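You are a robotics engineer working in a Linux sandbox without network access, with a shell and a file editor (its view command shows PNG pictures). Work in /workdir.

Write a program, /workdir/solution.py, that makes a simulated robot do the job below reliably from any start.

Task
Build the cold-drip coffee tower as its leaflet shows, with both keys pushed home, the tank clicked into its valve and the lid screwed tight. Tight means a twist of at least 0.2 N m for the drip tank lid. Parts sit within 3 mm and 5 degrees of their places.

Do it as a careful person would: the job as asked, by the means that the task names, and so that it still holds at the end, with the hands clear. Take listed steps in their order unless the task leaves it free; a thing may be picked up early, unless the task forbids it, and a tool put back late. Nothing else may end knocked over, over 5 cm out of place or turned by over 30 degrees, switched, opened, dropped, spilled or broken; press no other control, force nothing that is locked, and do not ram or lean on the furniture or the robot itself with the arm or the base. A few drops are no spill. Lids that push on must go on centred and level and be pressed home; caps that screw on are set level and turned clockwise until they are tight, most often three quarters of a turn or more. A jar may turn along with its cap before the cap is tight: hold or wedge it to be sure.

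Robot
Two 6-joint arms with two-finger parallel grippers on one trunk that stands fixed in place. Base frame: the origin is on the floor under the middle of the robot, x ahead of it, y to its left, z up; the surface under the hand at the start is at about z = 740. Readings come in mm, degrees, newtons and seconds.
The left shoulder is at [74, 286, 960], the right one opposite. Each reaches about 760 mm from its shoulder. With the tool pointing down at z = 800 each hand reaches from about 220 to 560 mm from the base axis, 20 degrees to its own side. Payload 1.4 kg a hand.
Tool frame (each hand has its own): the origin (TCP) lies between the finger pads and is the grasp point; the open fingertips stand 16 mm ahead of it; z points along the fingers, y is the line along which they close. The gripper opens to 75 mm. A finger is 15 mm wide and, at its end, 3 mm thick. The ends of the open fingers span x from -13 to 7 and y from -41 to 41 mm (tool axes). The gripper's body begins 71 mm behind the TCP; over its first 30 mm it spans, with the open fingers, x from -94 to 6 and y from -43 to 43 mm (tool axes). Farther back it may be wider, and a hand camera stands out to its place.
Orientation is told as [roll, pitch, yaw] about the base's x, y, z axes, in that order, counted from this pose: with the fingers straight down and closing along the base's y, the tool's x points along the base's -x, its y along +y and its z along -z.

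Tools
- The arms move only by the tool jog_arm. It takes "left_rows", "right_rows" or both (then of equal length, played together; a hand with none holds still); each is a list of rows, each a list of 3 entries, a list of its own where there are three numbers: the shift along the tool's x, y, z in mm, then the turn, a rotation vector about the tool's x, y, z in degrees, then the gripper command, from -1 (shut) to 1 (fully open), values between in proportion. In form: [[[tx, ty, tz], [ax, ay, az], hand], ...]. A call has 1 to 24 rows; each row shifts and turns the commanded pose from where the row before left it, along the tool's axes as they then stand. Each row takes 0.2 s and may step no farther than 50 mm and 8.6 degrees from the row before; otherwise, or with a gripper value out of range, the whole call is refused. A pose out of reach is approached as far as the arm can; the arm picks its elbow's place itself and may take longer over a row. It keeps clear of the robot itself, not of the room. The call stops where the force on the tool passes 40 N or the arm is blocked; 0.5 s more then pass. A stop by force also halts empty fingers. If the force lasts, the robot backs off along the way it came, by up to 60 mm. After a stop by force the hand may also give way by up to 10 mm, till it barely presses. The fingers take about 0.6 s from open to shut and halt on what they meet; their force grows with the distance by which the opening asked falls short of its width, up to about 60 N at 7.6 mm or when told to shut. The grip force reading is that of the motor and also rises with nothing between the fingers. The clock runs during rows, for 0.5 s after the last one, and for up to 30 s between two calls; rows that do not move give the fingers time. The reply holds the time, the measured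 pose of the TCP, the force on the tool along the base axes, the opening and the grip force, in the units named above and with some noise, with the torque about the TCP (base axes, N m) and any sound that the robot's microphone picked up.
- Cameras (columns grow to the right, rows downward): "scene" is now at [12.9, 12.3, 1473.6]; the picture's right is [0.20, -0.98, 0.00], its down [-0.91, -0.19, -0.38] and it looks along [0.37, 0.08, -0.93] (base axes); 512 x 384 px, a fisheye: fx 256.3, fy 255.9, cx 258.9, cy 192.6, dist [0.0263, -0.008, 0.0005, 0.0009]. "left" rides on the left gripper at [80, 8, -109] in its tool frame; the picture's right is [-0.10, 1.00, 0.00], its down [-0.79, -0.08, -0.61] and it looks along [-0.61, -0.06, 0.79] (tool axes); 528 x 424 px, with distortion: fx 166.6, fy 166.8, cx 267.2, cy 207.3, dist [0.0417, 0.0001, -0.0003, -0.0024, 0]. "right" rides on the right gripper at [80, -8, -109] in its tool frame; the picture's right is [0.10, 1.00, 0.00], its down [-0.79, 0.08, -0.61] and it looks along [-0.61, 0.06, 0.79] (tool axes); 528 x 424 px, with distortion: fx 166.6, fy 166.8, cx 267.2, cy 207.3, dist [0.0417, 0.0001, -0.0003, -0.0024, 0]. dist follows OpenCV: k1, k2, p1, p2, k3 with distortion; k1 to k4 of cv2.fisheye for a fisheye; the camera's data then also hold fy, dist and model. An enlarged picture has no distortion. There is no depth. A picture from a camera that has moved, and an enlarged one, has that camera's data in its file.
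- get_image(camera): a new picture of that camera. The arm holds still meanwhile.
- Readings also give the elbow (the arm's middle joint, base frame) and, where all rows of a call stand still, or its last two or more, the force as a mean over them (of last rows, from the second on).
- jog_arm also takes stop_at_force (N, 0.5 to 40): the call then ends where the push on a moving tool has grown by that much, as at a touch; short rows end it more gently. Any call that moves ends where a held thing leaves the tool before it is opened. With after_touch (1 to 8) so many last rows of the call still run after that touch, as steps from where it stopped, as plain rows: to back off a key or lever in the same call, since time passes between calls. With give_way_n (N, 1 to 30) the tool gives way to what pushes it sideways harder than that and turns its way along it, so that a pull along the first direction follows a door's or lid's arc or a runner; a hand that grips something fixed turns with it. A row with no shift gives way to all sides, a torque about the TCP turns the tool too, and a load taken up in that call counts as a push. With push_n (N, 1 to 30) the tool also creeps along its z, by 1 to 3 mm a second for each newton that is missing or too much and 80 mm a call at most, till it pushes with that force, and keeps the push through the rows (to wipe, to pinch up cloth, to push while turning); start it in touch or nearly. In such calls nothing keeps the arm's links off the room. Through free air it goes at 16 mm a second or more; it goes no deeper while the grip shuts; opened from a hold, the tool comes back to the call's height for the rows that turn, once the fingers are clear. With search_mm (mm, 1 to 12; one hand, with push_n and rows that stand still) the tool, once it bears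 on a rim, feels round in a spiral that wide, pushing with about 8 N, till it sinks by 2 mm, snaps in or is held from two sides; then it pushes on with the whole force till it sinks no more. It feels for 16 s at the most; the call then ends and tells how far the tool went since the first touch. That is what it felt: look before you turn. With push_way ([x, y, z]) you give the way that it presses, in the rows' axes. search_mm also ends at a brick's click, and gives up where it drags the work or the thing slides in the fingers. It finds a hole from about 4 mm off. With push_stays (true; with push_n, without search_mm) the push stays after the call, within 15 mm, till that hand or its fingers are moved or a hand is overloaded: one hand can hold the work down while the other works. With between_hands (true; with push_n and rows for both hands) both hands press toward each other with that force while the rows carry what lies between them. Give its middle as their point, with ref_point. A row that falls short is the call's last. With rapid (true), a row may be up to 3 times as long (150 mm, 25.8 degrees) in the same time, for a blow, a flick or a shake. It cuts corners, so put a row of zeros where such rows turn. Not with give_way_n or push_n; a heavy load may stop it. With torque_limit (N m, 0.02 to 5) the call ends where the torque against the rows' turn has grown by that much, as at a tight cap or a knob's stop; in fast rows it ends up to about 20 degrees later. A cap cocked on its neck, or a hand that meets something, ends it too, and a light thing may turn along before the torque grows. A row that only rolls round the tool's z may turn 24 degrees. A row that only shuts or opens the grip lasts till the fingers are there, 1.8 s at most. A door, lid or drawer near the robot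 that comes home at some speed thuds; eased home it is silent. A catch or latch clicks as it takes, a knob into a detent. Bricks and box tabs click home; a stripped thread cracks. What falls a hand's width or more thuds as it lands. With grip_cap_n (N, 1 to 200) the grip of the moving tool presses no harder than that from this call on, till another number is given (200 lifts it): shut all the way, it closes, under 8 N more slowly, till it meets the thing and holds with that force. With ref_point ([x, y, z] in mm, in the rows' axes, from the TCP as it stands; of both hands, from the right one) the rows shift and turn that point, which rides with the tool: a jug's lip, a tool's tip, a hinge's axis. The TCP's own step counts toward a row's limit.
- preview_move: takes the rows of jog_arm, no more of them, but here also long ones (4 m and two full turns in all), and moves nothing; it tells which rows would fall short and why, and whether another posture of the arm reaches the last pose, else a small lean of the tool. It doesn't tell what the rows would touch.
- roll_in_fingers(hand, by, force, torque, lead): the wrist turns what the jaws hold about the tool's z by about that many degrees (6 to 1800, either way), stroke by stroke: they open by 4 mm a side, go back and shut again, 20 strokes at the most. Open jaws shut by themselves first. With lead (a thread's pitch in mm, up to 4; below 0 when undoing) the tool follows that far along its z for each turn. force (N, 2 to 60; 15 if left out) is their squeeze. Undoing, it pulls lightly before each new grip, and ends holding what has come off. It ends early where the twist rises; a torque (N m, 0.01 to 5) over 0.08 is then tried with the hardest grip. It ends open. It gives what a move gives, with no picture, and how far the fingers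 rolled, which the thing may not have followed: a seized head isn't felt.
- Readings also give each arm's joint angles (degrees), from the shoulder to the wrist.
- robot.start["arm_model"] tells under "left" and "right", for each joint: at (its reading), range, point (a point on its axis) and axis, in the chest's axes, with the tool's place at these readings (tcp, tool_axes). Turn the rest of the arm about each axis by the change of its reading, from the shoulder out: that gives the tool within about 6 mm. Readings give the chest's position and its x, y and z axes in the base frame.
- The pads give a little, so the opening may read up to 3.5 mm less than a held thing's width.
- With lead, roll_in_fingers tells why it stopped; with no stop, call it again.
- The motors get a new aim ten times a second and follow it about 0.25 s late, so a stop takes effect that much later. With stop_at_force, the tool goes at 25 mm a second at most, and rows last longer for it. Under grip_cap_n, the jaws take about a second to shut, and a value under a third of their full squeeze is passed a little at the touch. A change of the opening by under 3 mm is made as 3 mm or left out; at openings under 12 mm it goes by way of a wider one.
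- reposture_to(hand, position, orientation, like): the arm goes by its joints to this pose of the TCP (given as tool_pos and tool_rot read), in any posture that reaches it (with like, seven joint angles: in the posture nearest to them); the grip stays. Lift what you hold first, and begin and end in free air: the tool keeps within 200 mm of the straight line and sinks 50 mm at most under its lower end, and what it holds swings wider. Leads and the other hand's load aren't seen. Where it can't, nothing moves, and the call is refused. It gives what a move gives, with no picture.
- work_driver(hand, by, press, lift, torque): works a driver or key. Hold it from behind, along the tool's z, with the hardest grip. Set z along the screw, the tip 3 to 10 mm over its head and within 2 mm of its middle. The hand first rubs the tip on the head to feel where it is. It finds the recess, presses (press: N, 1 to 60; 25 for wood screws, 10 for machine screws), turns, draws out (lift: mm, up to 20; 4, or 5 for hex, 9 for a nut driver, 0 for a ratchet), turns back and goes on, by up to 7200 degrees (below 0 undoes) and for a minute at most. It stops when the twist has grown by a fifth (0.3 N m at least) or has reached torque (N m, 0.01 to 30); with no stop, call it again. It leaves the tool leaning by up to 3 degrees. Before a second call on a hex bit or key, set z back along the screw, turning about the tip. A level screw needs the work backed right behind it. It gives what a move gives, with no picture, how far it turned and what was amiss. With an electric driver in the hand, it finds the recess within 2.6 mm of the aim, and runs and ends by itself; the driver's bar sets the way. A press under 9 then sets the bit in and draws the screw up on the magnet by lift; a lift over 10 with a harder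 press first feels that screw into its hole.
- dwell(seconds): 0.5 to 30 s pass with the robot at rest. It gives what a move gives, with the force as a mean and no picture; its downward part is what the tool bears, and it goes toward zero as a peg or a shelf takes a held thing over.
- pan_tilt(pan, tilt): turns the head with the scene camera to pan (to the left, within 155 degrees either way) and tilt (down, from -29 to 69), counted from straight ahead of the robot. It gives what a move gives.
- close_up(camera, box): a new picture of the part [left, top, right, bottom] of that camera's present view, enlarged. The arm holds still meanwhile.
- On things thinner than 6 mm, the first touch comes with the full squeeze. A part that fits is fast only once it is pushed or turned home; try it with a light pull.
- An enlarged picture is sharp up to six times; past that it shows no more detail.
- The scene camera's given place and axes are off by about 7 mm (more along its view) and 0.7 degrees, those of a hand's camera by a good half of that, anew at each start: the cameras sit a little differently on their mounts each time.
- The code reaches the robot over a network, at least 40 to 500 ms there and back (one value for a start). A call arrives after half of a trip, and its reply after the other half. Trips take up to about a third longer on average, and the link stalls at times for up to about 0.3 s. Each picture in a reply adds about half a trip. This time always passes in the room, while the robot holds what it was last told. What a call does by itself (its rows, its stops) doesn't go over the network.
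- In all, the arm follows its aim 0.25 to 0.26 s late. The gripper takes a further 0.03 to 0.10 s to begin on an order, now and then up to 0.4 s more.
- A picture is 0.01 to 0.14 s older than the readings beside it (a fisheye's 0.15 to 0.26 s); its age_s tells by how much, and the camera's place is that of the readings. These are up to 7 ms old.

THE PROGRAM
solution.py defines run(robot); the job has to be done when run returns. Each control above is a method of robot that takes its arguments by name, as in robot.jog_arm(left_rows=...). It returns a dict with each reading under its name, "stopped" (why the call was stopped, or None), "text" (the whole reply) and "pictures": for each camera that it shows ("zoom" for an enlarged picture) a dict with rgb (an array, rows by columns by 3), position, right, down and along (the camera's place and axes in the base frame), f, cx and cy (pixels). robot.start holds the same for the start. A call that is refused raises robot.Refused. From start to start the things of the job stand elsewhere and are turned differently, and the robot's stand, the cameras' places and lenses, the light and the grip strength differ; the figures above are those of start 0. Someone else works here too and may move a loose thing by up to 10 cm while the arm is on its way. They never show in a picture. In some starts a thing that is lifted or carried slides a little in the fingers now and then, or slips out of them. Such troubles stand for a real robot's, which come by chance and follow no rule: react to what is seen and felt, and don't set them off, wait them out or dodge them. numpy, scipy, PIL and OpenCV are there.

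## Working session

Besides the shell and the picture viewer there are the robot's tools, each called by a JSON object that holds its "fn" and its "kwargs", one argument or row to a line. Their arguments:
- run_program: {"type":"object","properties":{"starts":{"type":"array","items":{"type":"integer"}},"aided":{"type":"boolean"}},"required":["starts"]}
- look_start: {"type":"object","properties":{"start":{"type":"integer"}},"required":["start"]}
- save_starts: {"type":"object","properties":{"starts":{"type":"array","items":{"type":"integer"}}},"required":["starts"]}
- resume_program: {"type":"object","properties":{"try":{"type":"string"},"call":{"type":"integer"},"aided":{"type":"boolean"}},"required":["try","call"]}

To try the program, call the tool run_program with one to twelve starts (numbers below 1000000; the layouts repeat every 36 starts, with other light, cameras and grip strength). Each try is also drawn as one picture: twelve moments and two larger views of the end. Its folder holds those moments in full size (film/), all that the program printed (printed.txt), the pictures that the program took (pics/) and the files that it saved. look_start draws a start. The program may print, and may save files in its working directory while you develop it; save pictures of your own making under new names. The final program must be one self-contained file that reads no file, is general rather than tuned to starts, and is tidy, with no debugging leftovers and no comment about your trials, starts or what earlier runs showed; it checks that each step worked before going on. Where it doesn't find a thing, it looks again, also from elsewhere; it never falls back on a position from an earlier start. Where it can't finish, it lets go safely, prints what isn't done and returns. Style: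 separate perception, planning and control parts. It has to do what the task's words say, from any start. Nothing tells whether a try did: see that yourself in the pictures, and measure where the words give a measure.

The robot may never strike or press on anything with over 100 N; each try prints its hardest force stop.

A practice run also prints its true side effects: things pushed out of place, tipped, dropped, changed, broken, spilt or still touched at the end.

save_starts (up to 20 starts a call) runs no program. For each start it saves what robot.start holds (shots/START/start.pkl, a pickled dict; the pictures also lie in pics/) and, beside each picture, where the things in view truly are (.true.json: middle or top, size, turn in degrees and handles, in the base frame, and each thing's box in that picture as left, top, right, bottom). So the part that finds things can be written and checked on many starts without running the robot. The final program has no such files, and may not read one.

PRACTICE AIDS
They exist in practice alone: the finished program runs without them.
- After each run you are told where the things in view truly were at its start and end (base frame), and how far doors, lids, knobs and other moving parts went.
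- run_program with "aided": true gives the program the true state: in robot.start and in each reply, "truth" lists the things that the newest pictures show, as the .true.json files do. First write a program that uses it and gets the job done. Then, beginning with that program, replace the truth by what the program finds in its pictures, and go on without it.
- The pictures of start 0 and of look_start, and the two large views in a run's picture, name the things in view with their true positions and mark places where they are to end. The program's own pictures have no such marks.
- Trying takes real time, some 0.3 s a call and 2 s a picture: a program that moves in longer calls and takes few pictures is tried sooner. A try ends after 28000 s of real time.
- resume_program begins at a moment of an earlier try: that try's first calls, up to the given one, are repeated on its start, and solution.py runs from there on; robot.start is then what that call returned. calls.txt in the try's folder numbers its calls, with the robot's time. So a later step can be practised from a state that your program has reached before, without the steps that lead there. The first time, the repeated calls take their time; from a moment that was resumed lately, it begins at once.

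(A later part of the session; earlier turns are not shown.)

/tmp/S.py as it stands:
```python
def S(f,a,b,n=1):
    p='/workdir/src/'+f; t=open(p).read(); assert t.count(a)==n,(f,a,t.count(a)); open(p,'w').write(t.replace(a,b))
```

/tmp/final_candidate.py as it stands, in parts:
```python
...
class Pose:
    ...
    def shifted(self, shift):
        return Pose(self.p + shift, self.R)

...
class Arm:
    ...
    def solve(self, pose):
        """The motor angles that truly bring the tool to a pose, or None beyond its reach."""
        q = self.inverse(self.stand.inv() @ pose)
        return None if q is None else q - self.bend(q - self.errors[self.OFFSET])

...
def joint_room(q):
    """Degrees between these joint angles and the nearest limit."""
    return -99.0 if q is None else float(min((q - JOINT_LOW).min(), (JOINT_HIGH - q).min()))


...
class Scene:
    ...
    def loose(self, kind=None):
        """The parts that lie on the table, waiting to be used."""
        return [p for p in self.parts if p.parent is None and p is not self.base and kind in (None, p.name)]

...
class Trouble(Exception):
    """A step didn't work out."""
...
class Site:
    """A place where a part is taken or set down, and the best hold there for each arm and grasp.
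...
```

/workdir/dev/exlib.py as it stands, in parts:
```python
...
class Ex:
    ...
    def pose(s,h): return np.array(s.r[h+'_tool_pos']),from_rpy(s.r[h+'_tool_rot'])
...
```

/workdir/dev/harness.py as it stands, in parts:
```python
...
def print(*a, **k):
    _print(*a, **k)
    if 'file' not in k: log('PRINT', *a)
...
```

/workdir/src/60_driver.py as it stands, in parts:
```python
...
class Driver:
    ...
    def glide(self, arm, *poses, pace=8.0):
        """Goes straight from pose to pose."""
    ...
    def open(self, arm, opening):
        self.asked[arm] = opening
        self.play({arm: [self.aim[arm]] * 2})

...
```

{"fn": "run_program", "kwargs": {
  "starts": [45,46,47,48,49,50,51,52,53]
}}

```text
start 45: the program ran to its end; ended at 466 s after 284 calls; force stops 0; side effects: gb rack was pushed out of place; picture: runs/029_start45/film.png
truly, at the start (base frame, mm): coffee tower base middle [430.0, 75.0, 752.0], turned -90.0 degrees; stepped upright middle [447.0, 285.0, 754.0], turned -90.0 degrees; tusk key middle [547.0, 144.0, 751.0], turned -156.0 degrees; stepped upright middle [446.0, 373.0, 754.0], turned -90.0 degrees; tusk key middle [549.0, 66.0, 751.0], turned 77.0 degrees; wide shelf middle [431.0, 465.0, 753.0], turned 0.0 degrees; narrow shelf middle [658.0, 139.0, 745.0], turned -81.0 degrees; coffee carafe middle [559.0, -60.0, 776.0], turned 110.0 degrees; carafe funnel middle [292.0, 122.0, 749.0], turned 143.0 degrees; grounds chamber middle [297.0, -305.0, 780.0], turned 91.0 degrees; mesh filter middle [461.0, -82.0, 777.0], turned -64.0 degrees; drip spreader middle [283.0, -32.0, 748.0], turned -145.0 degrees; drip valve middle [368.0, -200.0, 762.0], turned -154.0 degrees; drip tank middle [606.0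, -196.0, 769.0], turned 152.0 degrees; drip tank lid middle [408.0, -338.0, 747.0], turned -112.0 degrees; draining block middle [540.0, -255.0, 749.0], turned -90.0 degrees
truly, at the end (base frame, mm): coffee tower base middle [430.0, 75.0, 752.0], turned -90.0 degrees; stepped upright middle [447.0, 285.0, 754.0], turned -90.0 degrees; tusk key middle [547.0, 144.0, 751.0], turned -156.0 degrees; stepped upright middle [446.0, 373.0, 754.0], turned -90.0 degrees; tusk key middle [596.0, 136.0, 751.0], turned 143.0 degrees; wide shelf middle [422.0, 375.0, 765.0], turned -14.0 degrees; narrow shelf middle [658.0, 139.0, 745.0], turned -81.0 degrees; coffee carafe middle [429.0, 75.0, 792.0], turned 90.0 degrees; carafe funnel middle [428.0, 75.0, 829.0], turned 157.0 degrees; grounds chamber middle [297.0, -305.0, 780.0], turned 91.0 degrees; mesh filter middle [461.0, -82.0, 777.0], turned -64.0 degrees; drip spreader middle [283.0, -32.0, 748.0], turned -145.0 degrees; drip valve middle [368.0, -200.0, 762.0], turned -154.0 degrees; drip tank middle [606.0, -196.0, 769.0], turned 152.0 degrees; drip tank lid middle [408.0, -338.0, 747.0], turned -112.0 degrees; tree trunk biscuit middle [415.0, -562.0, 783.0], turned -94.0 degrees
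seating the carafe: the carafe is not where it was
seating the carafe: the right arm was stopped on its way
fetching what the tower would shut in: the left arm was stopped on its way
fetching what the tower would shut in: the wide shelf is not to be seen
fetching what the tower would shut in: the wide shelf is not to be seen
fetching what the tower would shut in: the fingers missed the wide shelf
fetching what the tower would shut in: there is no free way for the right arm
fetching what the tower would shut in: there is no free way for the right arm
fetching what the tower would shut in: there is no free way for the right arm
fetching what the tower would shut in: there is no free way for the right arm
clearing up: there is no free way for the right arm
Not done: fetching what the tower would shut in; seating the upright; seating the upright; seating the wide shelf; seating the chamber; seating the filter; seating the spreader; seating the narrow shelf; seating the key; seating the key; seating the valve; screwing the lid on; seating the tank; clearing the hands.

start 46: the program crashed; ended at 1692 s after 819 calls; force stops 0; side effects: ct tank is still touched; picture: runs/029_start46/film.png
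truly, at the start (base frame, mm): coffee tower base middle [523.0, -22.0, 752.0], turned -93.0 degrees; stepped upright middle [552.0, 175.0, 754.0], turned -84.0 degrees; tusk key middle [410.0, -148.0, 751.0], turned 2.0 degrees; stepped upright middle [544.0, 262.0, 754.0], turned -84.0 degrees; tusk key middle [393.0, -83.0, 751.0], turned -2.0 degrees; wide shelf middle [521.0, 352.0, 753.0], turned 6.0 degrees; narrow shelf middle [699.0, 40.0, 745.0], turned 171.0 degrees; coffee carafe middle [540.0, -238.0, 776.0], turned 27.0 degrees; carafe funnel middle [382.0, 70.0, 749.0], turned 171.0 degrees; grounds chamber middle [523.0, -350.0, 780.0], turned -38.0 degrees; mesh filter middle [376.0, -350.0, 777.0], turned 167.0 degrees; drip spreader middle [380.0, -264.0, 748.0], turned 67.0 degrees; drip valve middle [701.0, -464.0, 762.0], turned -121.0 degrees; drip tank middle [677.0, -132.0, 769.0], turned 117.0 degrees; drip tank lid middle [526.0, -454.0, 747.0], turned 155.0 degrees; biscuit railing middle [385.0, -620.0, 764.0], turned -90.0 degrees
truly, at the end (base frame, mm): coffee tower base middle [523.0, -22.0, 752.0], turned -93.0 degrees; stepped upright middle [525.0, 36.0, 883.0], turned 177.0 degrees; tusk key middle [526.0, 36.0, 1008.0], turned 87.0 degrees; stepped upright middle [520.0, -80.0, 883.0], turned 177.0 degrees; tusk key middle [521.0, -79.0, 1008.0], turned -92.0 degrees; wide shelf middle [523.0, -22.0, 872.0], turned -93.0 degrees; narrow shelf middle [523.0, -22.0, 992.0], turned 87.0 degrees; coffee carafe middle [522.0, -22.0, 792.0], turned 55.0 degrees; carafe funnel middle [522.0, -22.0, 829.0], turned -177.0 degrees; grounds chamber middle [522.0, -22.0, 897.0], turned -26.0 degrees; mesh filter middle [521.0, -22.0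, 918.0], turned -151.0 degrees; drip spreader middle [522.0, -22.0, 938.0], turned 123.0 degrees; drip valve middle [524.0, -22.0, 993.0], turned -78.0 degrees; drip tank middle [188.0, 553.0, 973.0], turned 108.0 degrees; drip tank lid middle [213.0, 591.0, 964.0], turned -30.0 degrees; biscuit railing middle [385.0, -620.0, 764.0], turned -90.0 degrees
screwing the lid on: a pose is out of reach
Traceback (most recent call last):
  File "solution.py", line 3000, in run
    if not job.attempt(*step):
           ~~~~~~~~~~~^^^^^^^
  File "solution.py", line 2880, in attempt
    step(*arguments)
    ~~~~^^^^^^^^^^^^
  File "solution.py", line 2974, in close_tank
    scene, hands, tank, lid = self.scene, self.hands, self.part('tank'), self.part('lid')
                                                                         ~~~~~~~~~^^^^^^^
  File "solution.py", line 2945, in part
    return (held or self.scene.loose(kind))[-1]
           ~~~~~~~~~~~~~~~~~~~~~~~~~~~~~~~~^^^^
IndexError: list index out of range

start 47: the program ran to its end; ended at 1447 s after 864 calls; force stops 0; side effects: none; picture: runs/029_start47/film.png
truly, at the start (base frame, mm): coffee tower base middle [434.0, 28.0, 752.0], turned -7.0 degrees; stepped upright middle [454.0, 160.0, 754.0], turned -92.0 degrees; tusk key middle [410.0, -102.0, 751.0], turned 176.0 degrees; stepped upright middle [457.0, 248.0, 754.0], turned -92.0 degrees; tusk key middle [348.0, -173.0, 751.0], turned -147.0 degrees; wide shelf middle [445.0, 340.0, 753.0], turned -2.0 degrees; narrow shelf middle [617.0, -55.0, 745.0], turned -70.0 degrees; coffee carafe middle [660.0, -215.0, 776.0], turned -162.0 degrees; carafe funnel middle [511.0, -215.0, 749.0], turned -89.0 degrees; grounds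 chamber middle [491.0, -95.0, 780.0], turned -180.0 degrees; mesh filter middle [476.0, -301.0, 777.0], turned 5.0 degrees; drip spreader middle [376.0, -356.0, 748.0], turned -77.0 degrees; drip valve middle [686.0, -312.0, 762.0], turned -138.0 degrees; drip tank middle [509.0, -476.0, 770.0], turned 128.0 degrees; drip tank lid middle [390.0, -257.0, 747.0], turned 135.0 degrees; biscuit railing middle [335.0, -620.0, 764.0], turned -90.0 degrees
truly, at the end (base frame, mm): coffee tower base middle [434.0, 28.0, 752.0], turned -7.0 degrees; stepped upright middle [492.0, 20.0, 883.0], turned -97.0 degrees; tusk key middle [491.0, 21.0, 1008.0], turned -7.0 degrees; stepped upright middle [376.0, 35.0, 883.0], turned -97.0 degrees; tusk key middle [376.0, 35.0, 1008.0], turned 172.0 degrees; wide shelf middle [434.0, 27.0, 872.0], turned -7.0 degrees; narrow shelf middle [434.0, 27.0, 992.0], turned -7.0 degrees; carafe funnel middle [433.0, 27.0, 829.0], turned -52.0 degrees; grounds chamber middle [434.0, 27.0, 897.0], turned -99.0 degrees; mesh filter middle [433.0, 26.0, 918.0], turned 73.0 degrees; drip spreader middle [434.0, 27.0, 938.0], turned 65.0 degrees; drip valve middle [433.0, 26.0, 993.0], turned -87.0 degrees; drip tank middle [433.0, 26.0, 1049.0], turned -104.0 degrees; drip tank lid middle [433.0, 26.0, 1095.0], turned -2.0 degrees; biscuit railing middle [335.0, -620.0, 764.0], turned -90.0 degrees; biscuit railing middle [335.0, -720.0, 764.0], turned -90.0 degrees
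The tower is built.

start 48: the program ran to its end; ended at 1608 s after 825 calls; force stops 0; side effects: none; picture: runs/029_start48/film.png
truly, at the start (base frame, mm): coffee tower base middle [518.0, 34.0, 752.0], turned -98.0 degrees; stepped upright middle [533.0, 224.0, 754.0], turned -78.0 degrees; tusk key middle [348.0, 196.0, 751.0], turned -39.0 degrees; stepped upright middle [515.0, 310.0, 754.0], turned -78.0 degrees; tusk key middle [354.0, 91.0, 751.0], turned 99.0 degrees; wide shelf middle [482.0, 397.0, 753.0], turned 12.0 degrees; narrow shelf middle [708.0, 88.0, 745.0], turned 159.0 degrees; coffee carafe middle [662.0, -87.0, 776.0], turned -73.0 degrees; carafe funnel middle [377.0, -45.0, 749.0], turned 27.0 degrees; grounds chamber middle [713.0, -270.0, 780.0], turned 96.0 degrees; mesh filter middle [459.0, -144.0, 777.0], turned -88.0 degrees; drip spreader middle [377.0, -181.0, 748.0], turned -26.0 degrees; drip valve middle [407.0, -353.0, 762.0], turned 15.0 degrees; drip tank middle [530.0, -409.0, 769.0], turned 96.0 degrees; drip tank lid middle [547.0, -231.0, 747.0], turned -86.0 degrees; batten rest middle [498.0, 312.0, 744.0], turned -78.0 degrees
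truly, at the end (base frame, mm): coffee tower base middle [518.0, 34.0, 752.0], turned -98.0 degrees; stepped upright middle [526.0, 92.0, 883.0], turned 172.0 degrees; tusk key middle [510.0, -24.0, 1008.0], turned -98.0 degrees; stepped upright middle [510.0, -23.0, 883.0], turned 172.0 degrees; tusk key middle [526.0, 91.0, 1008.0], turned 83.0 degrees; wide shelf middle [518.0, 34.0, 872.0], turned -98.0 degrees; narrow shelf middle [518.0, 34.0, 992.0], turned 82.0 degrees; coffee carafe middle [517.0, 35.0, 792.0], turned -50.0 degrees; carafe funnel middle [518.0, 34.0, 829.0], turned 49.0 degrees; grounds chamber middle [519.0, 34.0, 897.0], turned 71.0 degrees; mesh filter middle [520.0, 34.0, 918.0], turned -62.0 degrees; drip spreader middle [519.0, 34.0, 938.0], turned 25.0 degrees; drip valve middle [518.0, 33.0, 993.0], turned 36.0 degrees; drip tank middle [518.0, 33.0, 1049.0], turned 171.0 degrees; drip tank lid middle [518.0, 33.0, 1095.0], turned -149.0 degrees; biscuit railing middle [385.0, -570.0, 764.0], turned -90.0 degrees
The tower is built.

start 49: the program ran to its end; ended at 1287 s after 736 calls; force stops 0; side effects: none; picture: runs/029_start49/film.png
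truly, at the start (base frame, mm): coffee tower base middle [530.0, 75.0, 752.0], turned -90.0 degrees; stepped upright middle [567.0, 277.0, 754.0], turned -80.0 degrees; tusk key middle [365.0, 28.0, 751.0], turned -166.0 degrees; stepped upright middle [551.0, 363.0, 754.0], turned -80.0 degrees; tusk key middle [542.0, 200.0, 751.0], turned -174.0 degrees; wide shelf middle [521.0, 451.0, 753.0], turned 10.0 degrees; narrow shelf middle [632.0, 81.0, 745.0], turned 92.0 degrees; coffee carafe middle [634.0, -93.0, 776.0], turned -100.0 degrees; carafe funnel middle [481.0, -80.0, 749.0], turned -100.0 degrees; grounds chamber middle [711.0, -362.0, 780.0], turned 102.0 degrees; mesh filter middle [508.0, -269.0, 777.0], turned 95.0 degrees; drip spreader middle [394.0, -152.0, 748.0], turned 9.0 degrees; drip valve middle [713.0, -145.0, 762.0], turned 136.0 degrees; drip tank middle [500.0, -226.0, 769.0], turned 86.0 degrees; drip tank lid middle [513.0, -362.0, 747.0], turned 147.0 degrees; biscuit railing middle [385.0, -520.0, 764.0], turned -90.0 degrees
truly, at the end (base frame, mm): coffee tower base middle [530.0, 75.0, 752.0], turned -90.0 degrees; stepped upright middle [530.0, 133.0, 883.0], turned 180.0 degrees; tusk key middle [365.0, 28.0, 751.0], turned -166.0 degrees; stepped upright middle [530.0, 17.0, 883.0], turned 180.0 degrees; tusk key middle [542.0, 200.0, 751.0], turned -174.0 degrees; wide shelf middle [529.0, 75.0, 872.0], turned -90.0 degrees; narrow shelf middle [529.0, 74.0, 992.0], turned -90.0 degrees; coffee carafe middle [529.0, 75.0, 792.0], turned -68.0 degrees; carafe funnel middle [529.0, 75.0, 829.0], turned -84.0 degrees; grounds chamber middle [530.0, 75.0, 897.0], turned 121.0 degrees; mesh filter middle [530.0, 76.0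, 918.0], turned 127.0 degrees; drip spreader middle [530.0, 75.0, 938.0], turned 74.0 degrees; drip valve middle [713.0, -145.0, 762.0], turned 136.0 degrees; drip tank middle [502.0, -210.0, 769.0], turned 86.0 degrees; drip tank lid middle [513.0, -362.0, 747.0], turned 147.0 degrees; biscuit railing middle [397.0, -619.0, 764.0], turned -93.0 degrees
seating the funnel: the funnel is not where it was
seating the upright: the left arm was stopped on its way
seating the upright: the upright slipped out
seating the key: the key is out of reach
seating the key: the key is not where it was
seating the key: the key is out of reach
seating the key: the fingers missed the key
seating the key: the key is out of reach
seating the key: the key is not where it was
seating the key: the key is not where it was
seating the key: the fingers missed the key
Not done: seating the key; seating the key; seating the valve; screwing the lid on; seating the tank; clearing the hands.

start 50: the program ran to its end; ended at 1930 s after 1066 calls; force stops 0; side effects: none; picture: runs/029_start50/film.png
truly, at the start (base frame, mm): coffee tower base middle [500.0, 48.0, 752.0], turned -104.0 degrees; stepped upright middle [449.0, 225.0, 754.0], turned -89.0 degrees; tusk key middle [639.0, -88.0, 751.0], turned -93.0 degrees; stepped upright middle [447.0, 313.0, 754.0], turned -89.0 degrees; tusk key middle [295.0, -214.0, 751.0], turned 100.0 degrees; wide shelf middle [431.0, 405.0, 753.0], turned 1.0 degrees; narrow shelf middle [679.0, 142.0, 745.0], turned -81.0 degrees; coffee carafe middle [568.0, -137.0, 776.0], turned 136.0 degrees; carafe funnel middle [345.0, 33.0, 749.0], turned -132.0 degrees; grounds chamber middle [694.0, -210.0, 780.0], turned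 -92.0 degrees; mesh filter middle [329.0, -104.0, 777.0], turned 3.0 degrees; drip spreader middle [339.0, -342.0, 748.0], turned -97.0 degrees; drip valve middle [348.0, -227.0, 762.0], turned -127.0 degrees; drip tank middle [479.0, -387.0, 769.0], turned -21.0 degrees; drip tank lid middle [484.0, -268.0, 747.0], turned 20.0 degrees; biscuit railing middle [335.0, -570.0, 764.0], turned -90.0 degrees
truly, at the end (base frame, mm): coffee tower base middle [500.0, 48.0, 752.0], turned -104.0 degrees; stepped upright middle [486.0, -8.0, 883.0], turned 166.0 degrees; tusk key middle [514.0, 104.0, 1008.0], turned 76.0 degrees; stepped upright middle [514.0, 104.0, 883.0], turned 166.0 degrees; tusk key middle [486.0, -10.0, 1008.0], turned -104.0 degrees; wide shelf middle [500.0, 48.0, 872.0], turned 76.0 degrees; narrow shelf middle [500.0, 48.0, 992.0], turned 76.0 degrees; coffee carafe middle [500.0, 49.0, 792.0], turned 152.0 degrees; carafe funnel middle [500.0, 49.0, 829.0], turned -117.0 degrees; grounds chamber middle [499.0, 48.0, 897.0], turned -76.0 degrees; mesh filter middle [500.0, 48.0, 918.0], turned 32.0 degrees; drip spreader middle [499.0, 49.0, 938.0], turned -54.0 degrees; drip valve middle [500.0, 48.0, 993.0], turned -95.0 degrees; drip tank middle [500.0, 48.0, 1049.0], turned 137.0 degrees; drip tank lid middle [500.0, 48.0, 1095.0], turned -31.0 degrees; biscuit railing middle [335.0, -570.0, 764.0], turned -90.0 degrees
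seating the key: the key does not go in
seating the key: a pose is out of reach
The tower is built.

start 51: the program ran to its end; ended at 1491 s after 804 calls; force stops 0; side effects: none; picture: runs/029_start51/film.png
truly, at the start (base frame, mm): coffee tower base middle [428.0, 43.0, 752.0], turned -91.0 degrees; stepped upright middle [412.0, 224.0, 754.0], turned -83.0 degrees; tusk key middle [279.0, 34.0, 751.0], turned 28.0 degrees; stepped upright middle [402.0, 312.0, 754.0], turned -83.0 degrees; tusk key middle [469.0, -255.0, 751.0], turned 77.0 degrees; wide shelf middle [377.0, 401.0, 753.0], turned 7.0 degrees; narrow shelf middle [600.0, 30.0, 745.0], turned -146.0 degrees; coffee carafe middle [524.0, -123.0, 776.0], turned 101.0 degrees; carafe funnel middle [381.0, -150.0, 749.0], turned 161.0 degrees; grounds chamber middle [626.0, -201.0, 780.0], turned -178.0 degrees; mesh filter middle [440.0, -322.0, 777.0], turned -69.0 degrees; drip spreader middle [327.0, -388.0, 748.0], turned -171.0 degrees; drip valve middle [284.0, -242.0, 762.0], turned -74.0 degrees; drip tank middle [606.0, -370.0, 769.0], turned 145.0 degrees; drip tank lid middle [430.0, -429.0, 747.0], turned -95.0 degrees; biscuit railing middle [285.0, -570.0, 764.0], turned -90.0 degrees
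truly, at the end (base frame, mm): coffee tower base middle [428.0, 43.0, 752.0], turned -91.0 degrees; stepped upright middle [427.0, -15.0, 883.0], turned 179.0 degrees; tusk key middle [430.0, 101.0, 1008.0], turned 90.0 degrees; stepped upright middle [429.0, 102.0, 883.0], turned 179.0 degrees; tusk key middle [427.0, -14.0, 1008.0], turned -91.0 degrees; wide shelf middle [428.0, 43.0, 872.0], turned 89.0 degrees; narrow shelf middle [428.0, 44.0, 992.0], turned -91.0 degrees; coffee carafe middle [427.0, 43.0, 792.0], turned 130.0 degrees; carafe funnel middle [427.0, 42.0, 829.0], turned 162.0 degrees; grounds chamber middle [428.0, 44.0, 897.0], turned -164.0 degrees; mesh filter middle [428.0, 44.0, 918.0], turned -41.0 degrees; drip spreader middle [429.0, 44.0, 938.0], turned 163.0 degrees; drip valve middle [428.0, 43.0, 993.0], turned -31.0 degrees; drip tank middle [428.0, 43.0, 1049.0], turned -162.0 degrees; drip tank lid middle [428.0, 43.0, 1095.0], turned -164.0 degrees; biscuit railing middle [285.0, -570.0, 764.0], turned -90.0 degrees
The tower is built.

start 52: the program ran to its end; ended at 1500 s after 845 calls; force stops 0; side effects: none; picture: runs/029_start52/film.png
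truly, at the start (base frame, mm): coffee tower base middle [470.0, 139.0, 752.0], turned -96.0 degrees; stepped upright middle [475.0, 323.0, 754.0], turned -91.0 degrees; tusk key middle [299.0, 83.0, 751.0], turned -5.0 degrees; stepped upright middle [476.0, 411.0, 754.0], turned -91.0 degrees; tusk key middle [299.0, 140.0, 751.0], turned 95.0 degrees; wide shelf middle [464.0, 503.0, 753.0], turned -1.0 degrees; narrow shelf middle [591.0, 165.0, 745.0], turned -90.0 degrees; coffee carafe middle [677.0, 48.0, 776.0], turned -58.0 degrees; carafe funnel middle [369.0, -18.0, 749.0], turned -35.0 degrees; grounds chamber middle [515.0, -185.0, 780.0], turned -112.0 degrees; mesh filter middle [681.0, -164.0, 777.0], turned 73.0 degrees; drip spreader middle [541.0, -36.0, 748.0], turned 135.0 degrees; drip valve middle [415.0, -136.0, 762.0], turned 58.0 degrees; drip tank middle [685.0, -336.0, 769.0], turned 112.0 degrees; drip tank lid middle [460.0, -282.0, 747.0], turned 75.0 degrees; biscuit railing middle [335.0, -470.0, 764.0], turned -90.0 degrees
truly, at the end (base frame, mm): coffee tower base middle [470.0, 139.0, 752.0], turned -96.0 degrees; stepped upright middle [463.0, 81.0, 883.0], turned 174.0 degrees; tusk key middle [477.0, 196.0, 1008.0], turned 84.0 degrees; stepped upright middle [476.0, 197.0, 883.0], turned 174.0 degrees; tusk key middle [463.0, 82.0, 1008.0], turned -97.0 degrees; wide shelf middle [470.0, 140.0, 872.0], turned -96.0 degrees; narrow shelf middle [470.0, 139.0, 992.0], turned -96.0 degrees; coffee carafe middle [470.0, 139.0, 792.0], turned -50.0 degrees; carafe funnel middle [469.0, 139.0, 829.0], turned -25.0 degrees; grounds chamber middle [469.0, 139.0, 897.0], turned -70.0 degrees; mesh filter middle [469.0, 139.0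, 918.0], turned 67.0 degrees; drip spreader middle [470.0, 139.0, 938.0], turned 129.0 degrees; drip valve middle [471.0, 139.0, 993.0], turned 98.0 degrees; drip tank middle [471.0, 139.0, 1049.0], turned 147.0 degrees; drip tank lid middle [471.0, 139.0, 1095.0], turned 175.0 degrees; biscuit railing middle [335.0, -570.0, 764.0], turned -90.0 degrees
The tower is built.

start 53: the program ran to its end; ended at 1941 s after 965 calls; force stops 0; side effects: none; picture: runs/029_start53/film.png
truly, at the start (base frame, mm): coffee tower base middle [430.0, 25.0, 752.0], turned -90.0 degrees; stepped upright middle [369.0, 181.0, 754.0], turned -93.0 degrees; tusk key middle [297.0, -28.0, 751.0], turned 13.0 degrees; stepped upright middle [373.0, 269.0, 754.0], turned -93.0 degrees; tusk key middle [272.0, -138.0, 751.0], turned 104.0 degrees; wide shelf middle [363.0, 362.0, 753.0], turned -3.0 degrees; narrow shelf middle [592.0, 178.0, 745.0], turned 67.0 degrees; coffee carafe middle [341.0, -127.0, 776.0], turned -165.0 degrees; carafe funnel middle [283.0, -380.0, 749.0], turned -126.0 degrees; grounds chamber middle [361.0, -389.0, 780.0], turned -86.0 degrees; mesh filter middle [626.0, -99.0, 777.0], turned -9.0 degrees; drip spreader middle [578.0, 10.0, 748.0], turned 154.0 degrees; drip valve middle [465.0, -220.0, 762.0], turned 53.0 degrees; drip tank middle [320.0, -239.0, 769.0], turned -154.0 degrees; drip tank lid middle [448.0, -309.0, 747.0], turned 40.0 degrees; batten rest middle [356.0, 276.0, 744.0], turned -93.0 degrees
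truly, at the end (base frame, mm): coffee tower base middle [431.0, 34.0, 752.0], turned -94.0 degrees; stepped upright middle [428.0, -24.0, 883.0], turned 176.0 degrees; tusk key middle [427.0, -32.0, 1008.0], turned -96.0 degrees; stepped upright middle [435.0, 92.0, 883.0], turned 176.0 degrees; tusk key middle [435.0, 92.0, 1008.0], turned 88.0 degrees; wide shelf middle [432.0, 34.0, 872.0], turned 86.0 degrees; narrow shelf middle [432.0, 34.0, 992.0], turned 86.0 degrees; coffee carafe middle [430.0, 33.0, 792.0], turned -152.0 degrees; carafe funnel middle [430.0, 32.0, 829.0], turned -114.0 degrees; grounds chamber middle [432.0, 33.0, 897.0], turned -128.0 degrees; mesh filter middle [432.0, 32.0, 918.0], turned -26.0 degrees; drip spreader middle [432.0, 32.0, 938.0], turned 117.0 degrees; drip valve middle [432.0, 33.0, 993.0], turned 99.0 degrees; drip tank middle [432.0, 33.0, 1049.0], turned -165.0 degrees; drip tank lid middle [432.0, 33.0, 1095.0], turned -117.0 degrees; biscuit railing middle [285.0, -570.0, 764.0], turned -90.0 degrees
seating the key: the key does not go in
The tower is built.
```

```bash
cd /workdir; cmp solution.py /tmp/final_candidate.py && echo same; for s in 45 46 49 53; do ls runs/029_start$s | tr '\n' ' '; echo; done; tail -25 runs/029_start46/calls.txt | cut -c1-150; head -60 runs/029_start45/calls.txt | tail -8 | cut -c1-150; grep -n -i "stop\|block" runs/029_start45/calls.txt | head
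```

```text
same
calls.txt film film.png pics printed.txt solution.py 
calls.txt film film.png pics printed.txt solution.py 
calls.txt film film.png pics printed.txt solution.py 
calls.txt film film.png pics printed.txt solution.py 
795 1639.7 s jog_arm
796 1641.0 s jog_arm
797 1642.3 s jog_arm
798 1643.6 s jog_arm
799 1645.0 s jog_arm
800 1646.3 s jog_arm
801 1647.6 s jog_arm
802 1649.4 s jog_arm
803 1650.7 s jog_arm
804 1652.1 s jog_arm
805 1653.6 s jog_arm
806 1664.0 s jog_arm
807 1669.5 s jog_arm
808 1675.0 s jog_arm
809 1680.5 s jog_arm
810 1685.6 s jog_arm
811 1686.0 s close_up
812 1686.6 s close_up
813 1687.2 s close_up
814 1687.8 s close_up
815 1688.4 s close_up
816 1689.0 s close_up
817 1689.6 s close_up
818 1690.2 s close_up
819 1691.6 s close_up
53 113.8 s jog_arm
54 117.2 s jog_arm
55 117.2 s close_up
56 117.3 s close_up
57 117.5 s close_up
58 122.1 s jog_arm
59 125.9 s jog_arm
60 126.0 s close_up
```

```bash
cd /workdir; export OMP_NUM_THREADS=1; cat > /tmp/e6.py <<'E'
exec(open('/tmp/S.py').read())
S('60_driver.py','''    def lean(self, aims''','''    def back_off(self, arm, away):
        """Draws a hand back along a direction, as far as its joints allow."""
        start, distance = arm.tool.pose, 0.0
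        while distance < Site.STANDOFF and joint_room(arm.solve(start.shifted(away * (distance + 5)))) > 0.2:
            distance += 5
        if distance:
            self.glide(arm, start.shifted(away * distance))

    def lean(self, aims''')
S('70_hands.py','''        self.driver.glide(arm, arm.tool.pose.shifted(away * Site.STANDOFF), pace=8.0)
''','''        self.driver.back_off(arm, away)
''')
S('80_job.py','''        return (held or self.scene.loose(kind))[-1]
''','''        free = held or self.scene.loose(kind)
        if not free:
            raise Trouble('there is no %s left to use' % kind)
        return free[-1]
''')
E
python3 /tmp/e6.py && { (timeout 75 python3 dev/mock.py 10 > /tmp/m2.txt 2>&1 &); timeout 75 python3 dev/mock.py 7 > /tmp/m1.txt 2>&1; sleep 4; tail -n 2 /tmp/m1.txt /tmp/m2.txt | cut -c1-140; }
if grep -q "OK rows" /tmp/m1.txt && ! grep -q Traceback /tmp/m2.txt; then cat src/*.py > solution.py; echo updated; fi
python3 -c "exec(open('solution.py').read()); print(run)"; diff /tmp/final_candidate.py solution.py | grep -c '^[<>]'
```

```text
==> /tmp/m1.txt <==
  seating the tank          0.7s fit r t105 w58 c4.2 
  OK rows 4237 calls 449 cpu 48

==> /tmp/m2.txt <==
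                     ~^^^^
KeyError: 10
<function run at 0x7ff93bd48cc0>
0
```

```bash
cd /workdir; cut -c1-140 /tmp/m2.txt | tail -8; if ! grep -q "seating" /tmp/m2.txt && grep -q "OK rows" /tmp/m1.txt; then cat src/*.py > solution.py; echo updated; fi; python3 -c "exec(open('solution.py').read()); print(run)"; diff /tmp/final_candidate.py solution.py
```

```text
Traceback (most recent call last):
  File "/workdir/dev/mock.py", line 53, in <module>
    parts,layers,off=D[st];s.parts=[Frame(Pose(p,R),shape=SHAPES[k],name=k) for k,p,R in parts];s.base=s.parts[0]
                     ~^^^^
KeyError: 10
updated
<function run at 0x7f600dd54d60>
2272a2273,2280
>     def back_off(self, arm, away):
>         """Draws a hand back along a direction, as far as its joints allow."""
>         start, distance = arm.tool.pose, 0.0
>         while distance < Site.STANDOFF and joint_room(arm.solve(start.shifted(away * (distance + 5)))) > 0.2:
>             distance += 5
>         if distance:
>             self.glide(arm, start.shifted(away * distance))
> 
2443c2451
<         self.driver.glide(arm, arm.tool.pose.shifted(away * Site.STANDOFF), pace=8.0)
---
>         self.driver.back_off(arm, away)
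2945c2953,2956
<         return (held or self.scene.loose(kind))[-1]
---
>         free = held or self.scene.loose(kind)
>         if not free:
>             raise Trouble('there is no %s left to use' % kind)
>         return free[-1]
```

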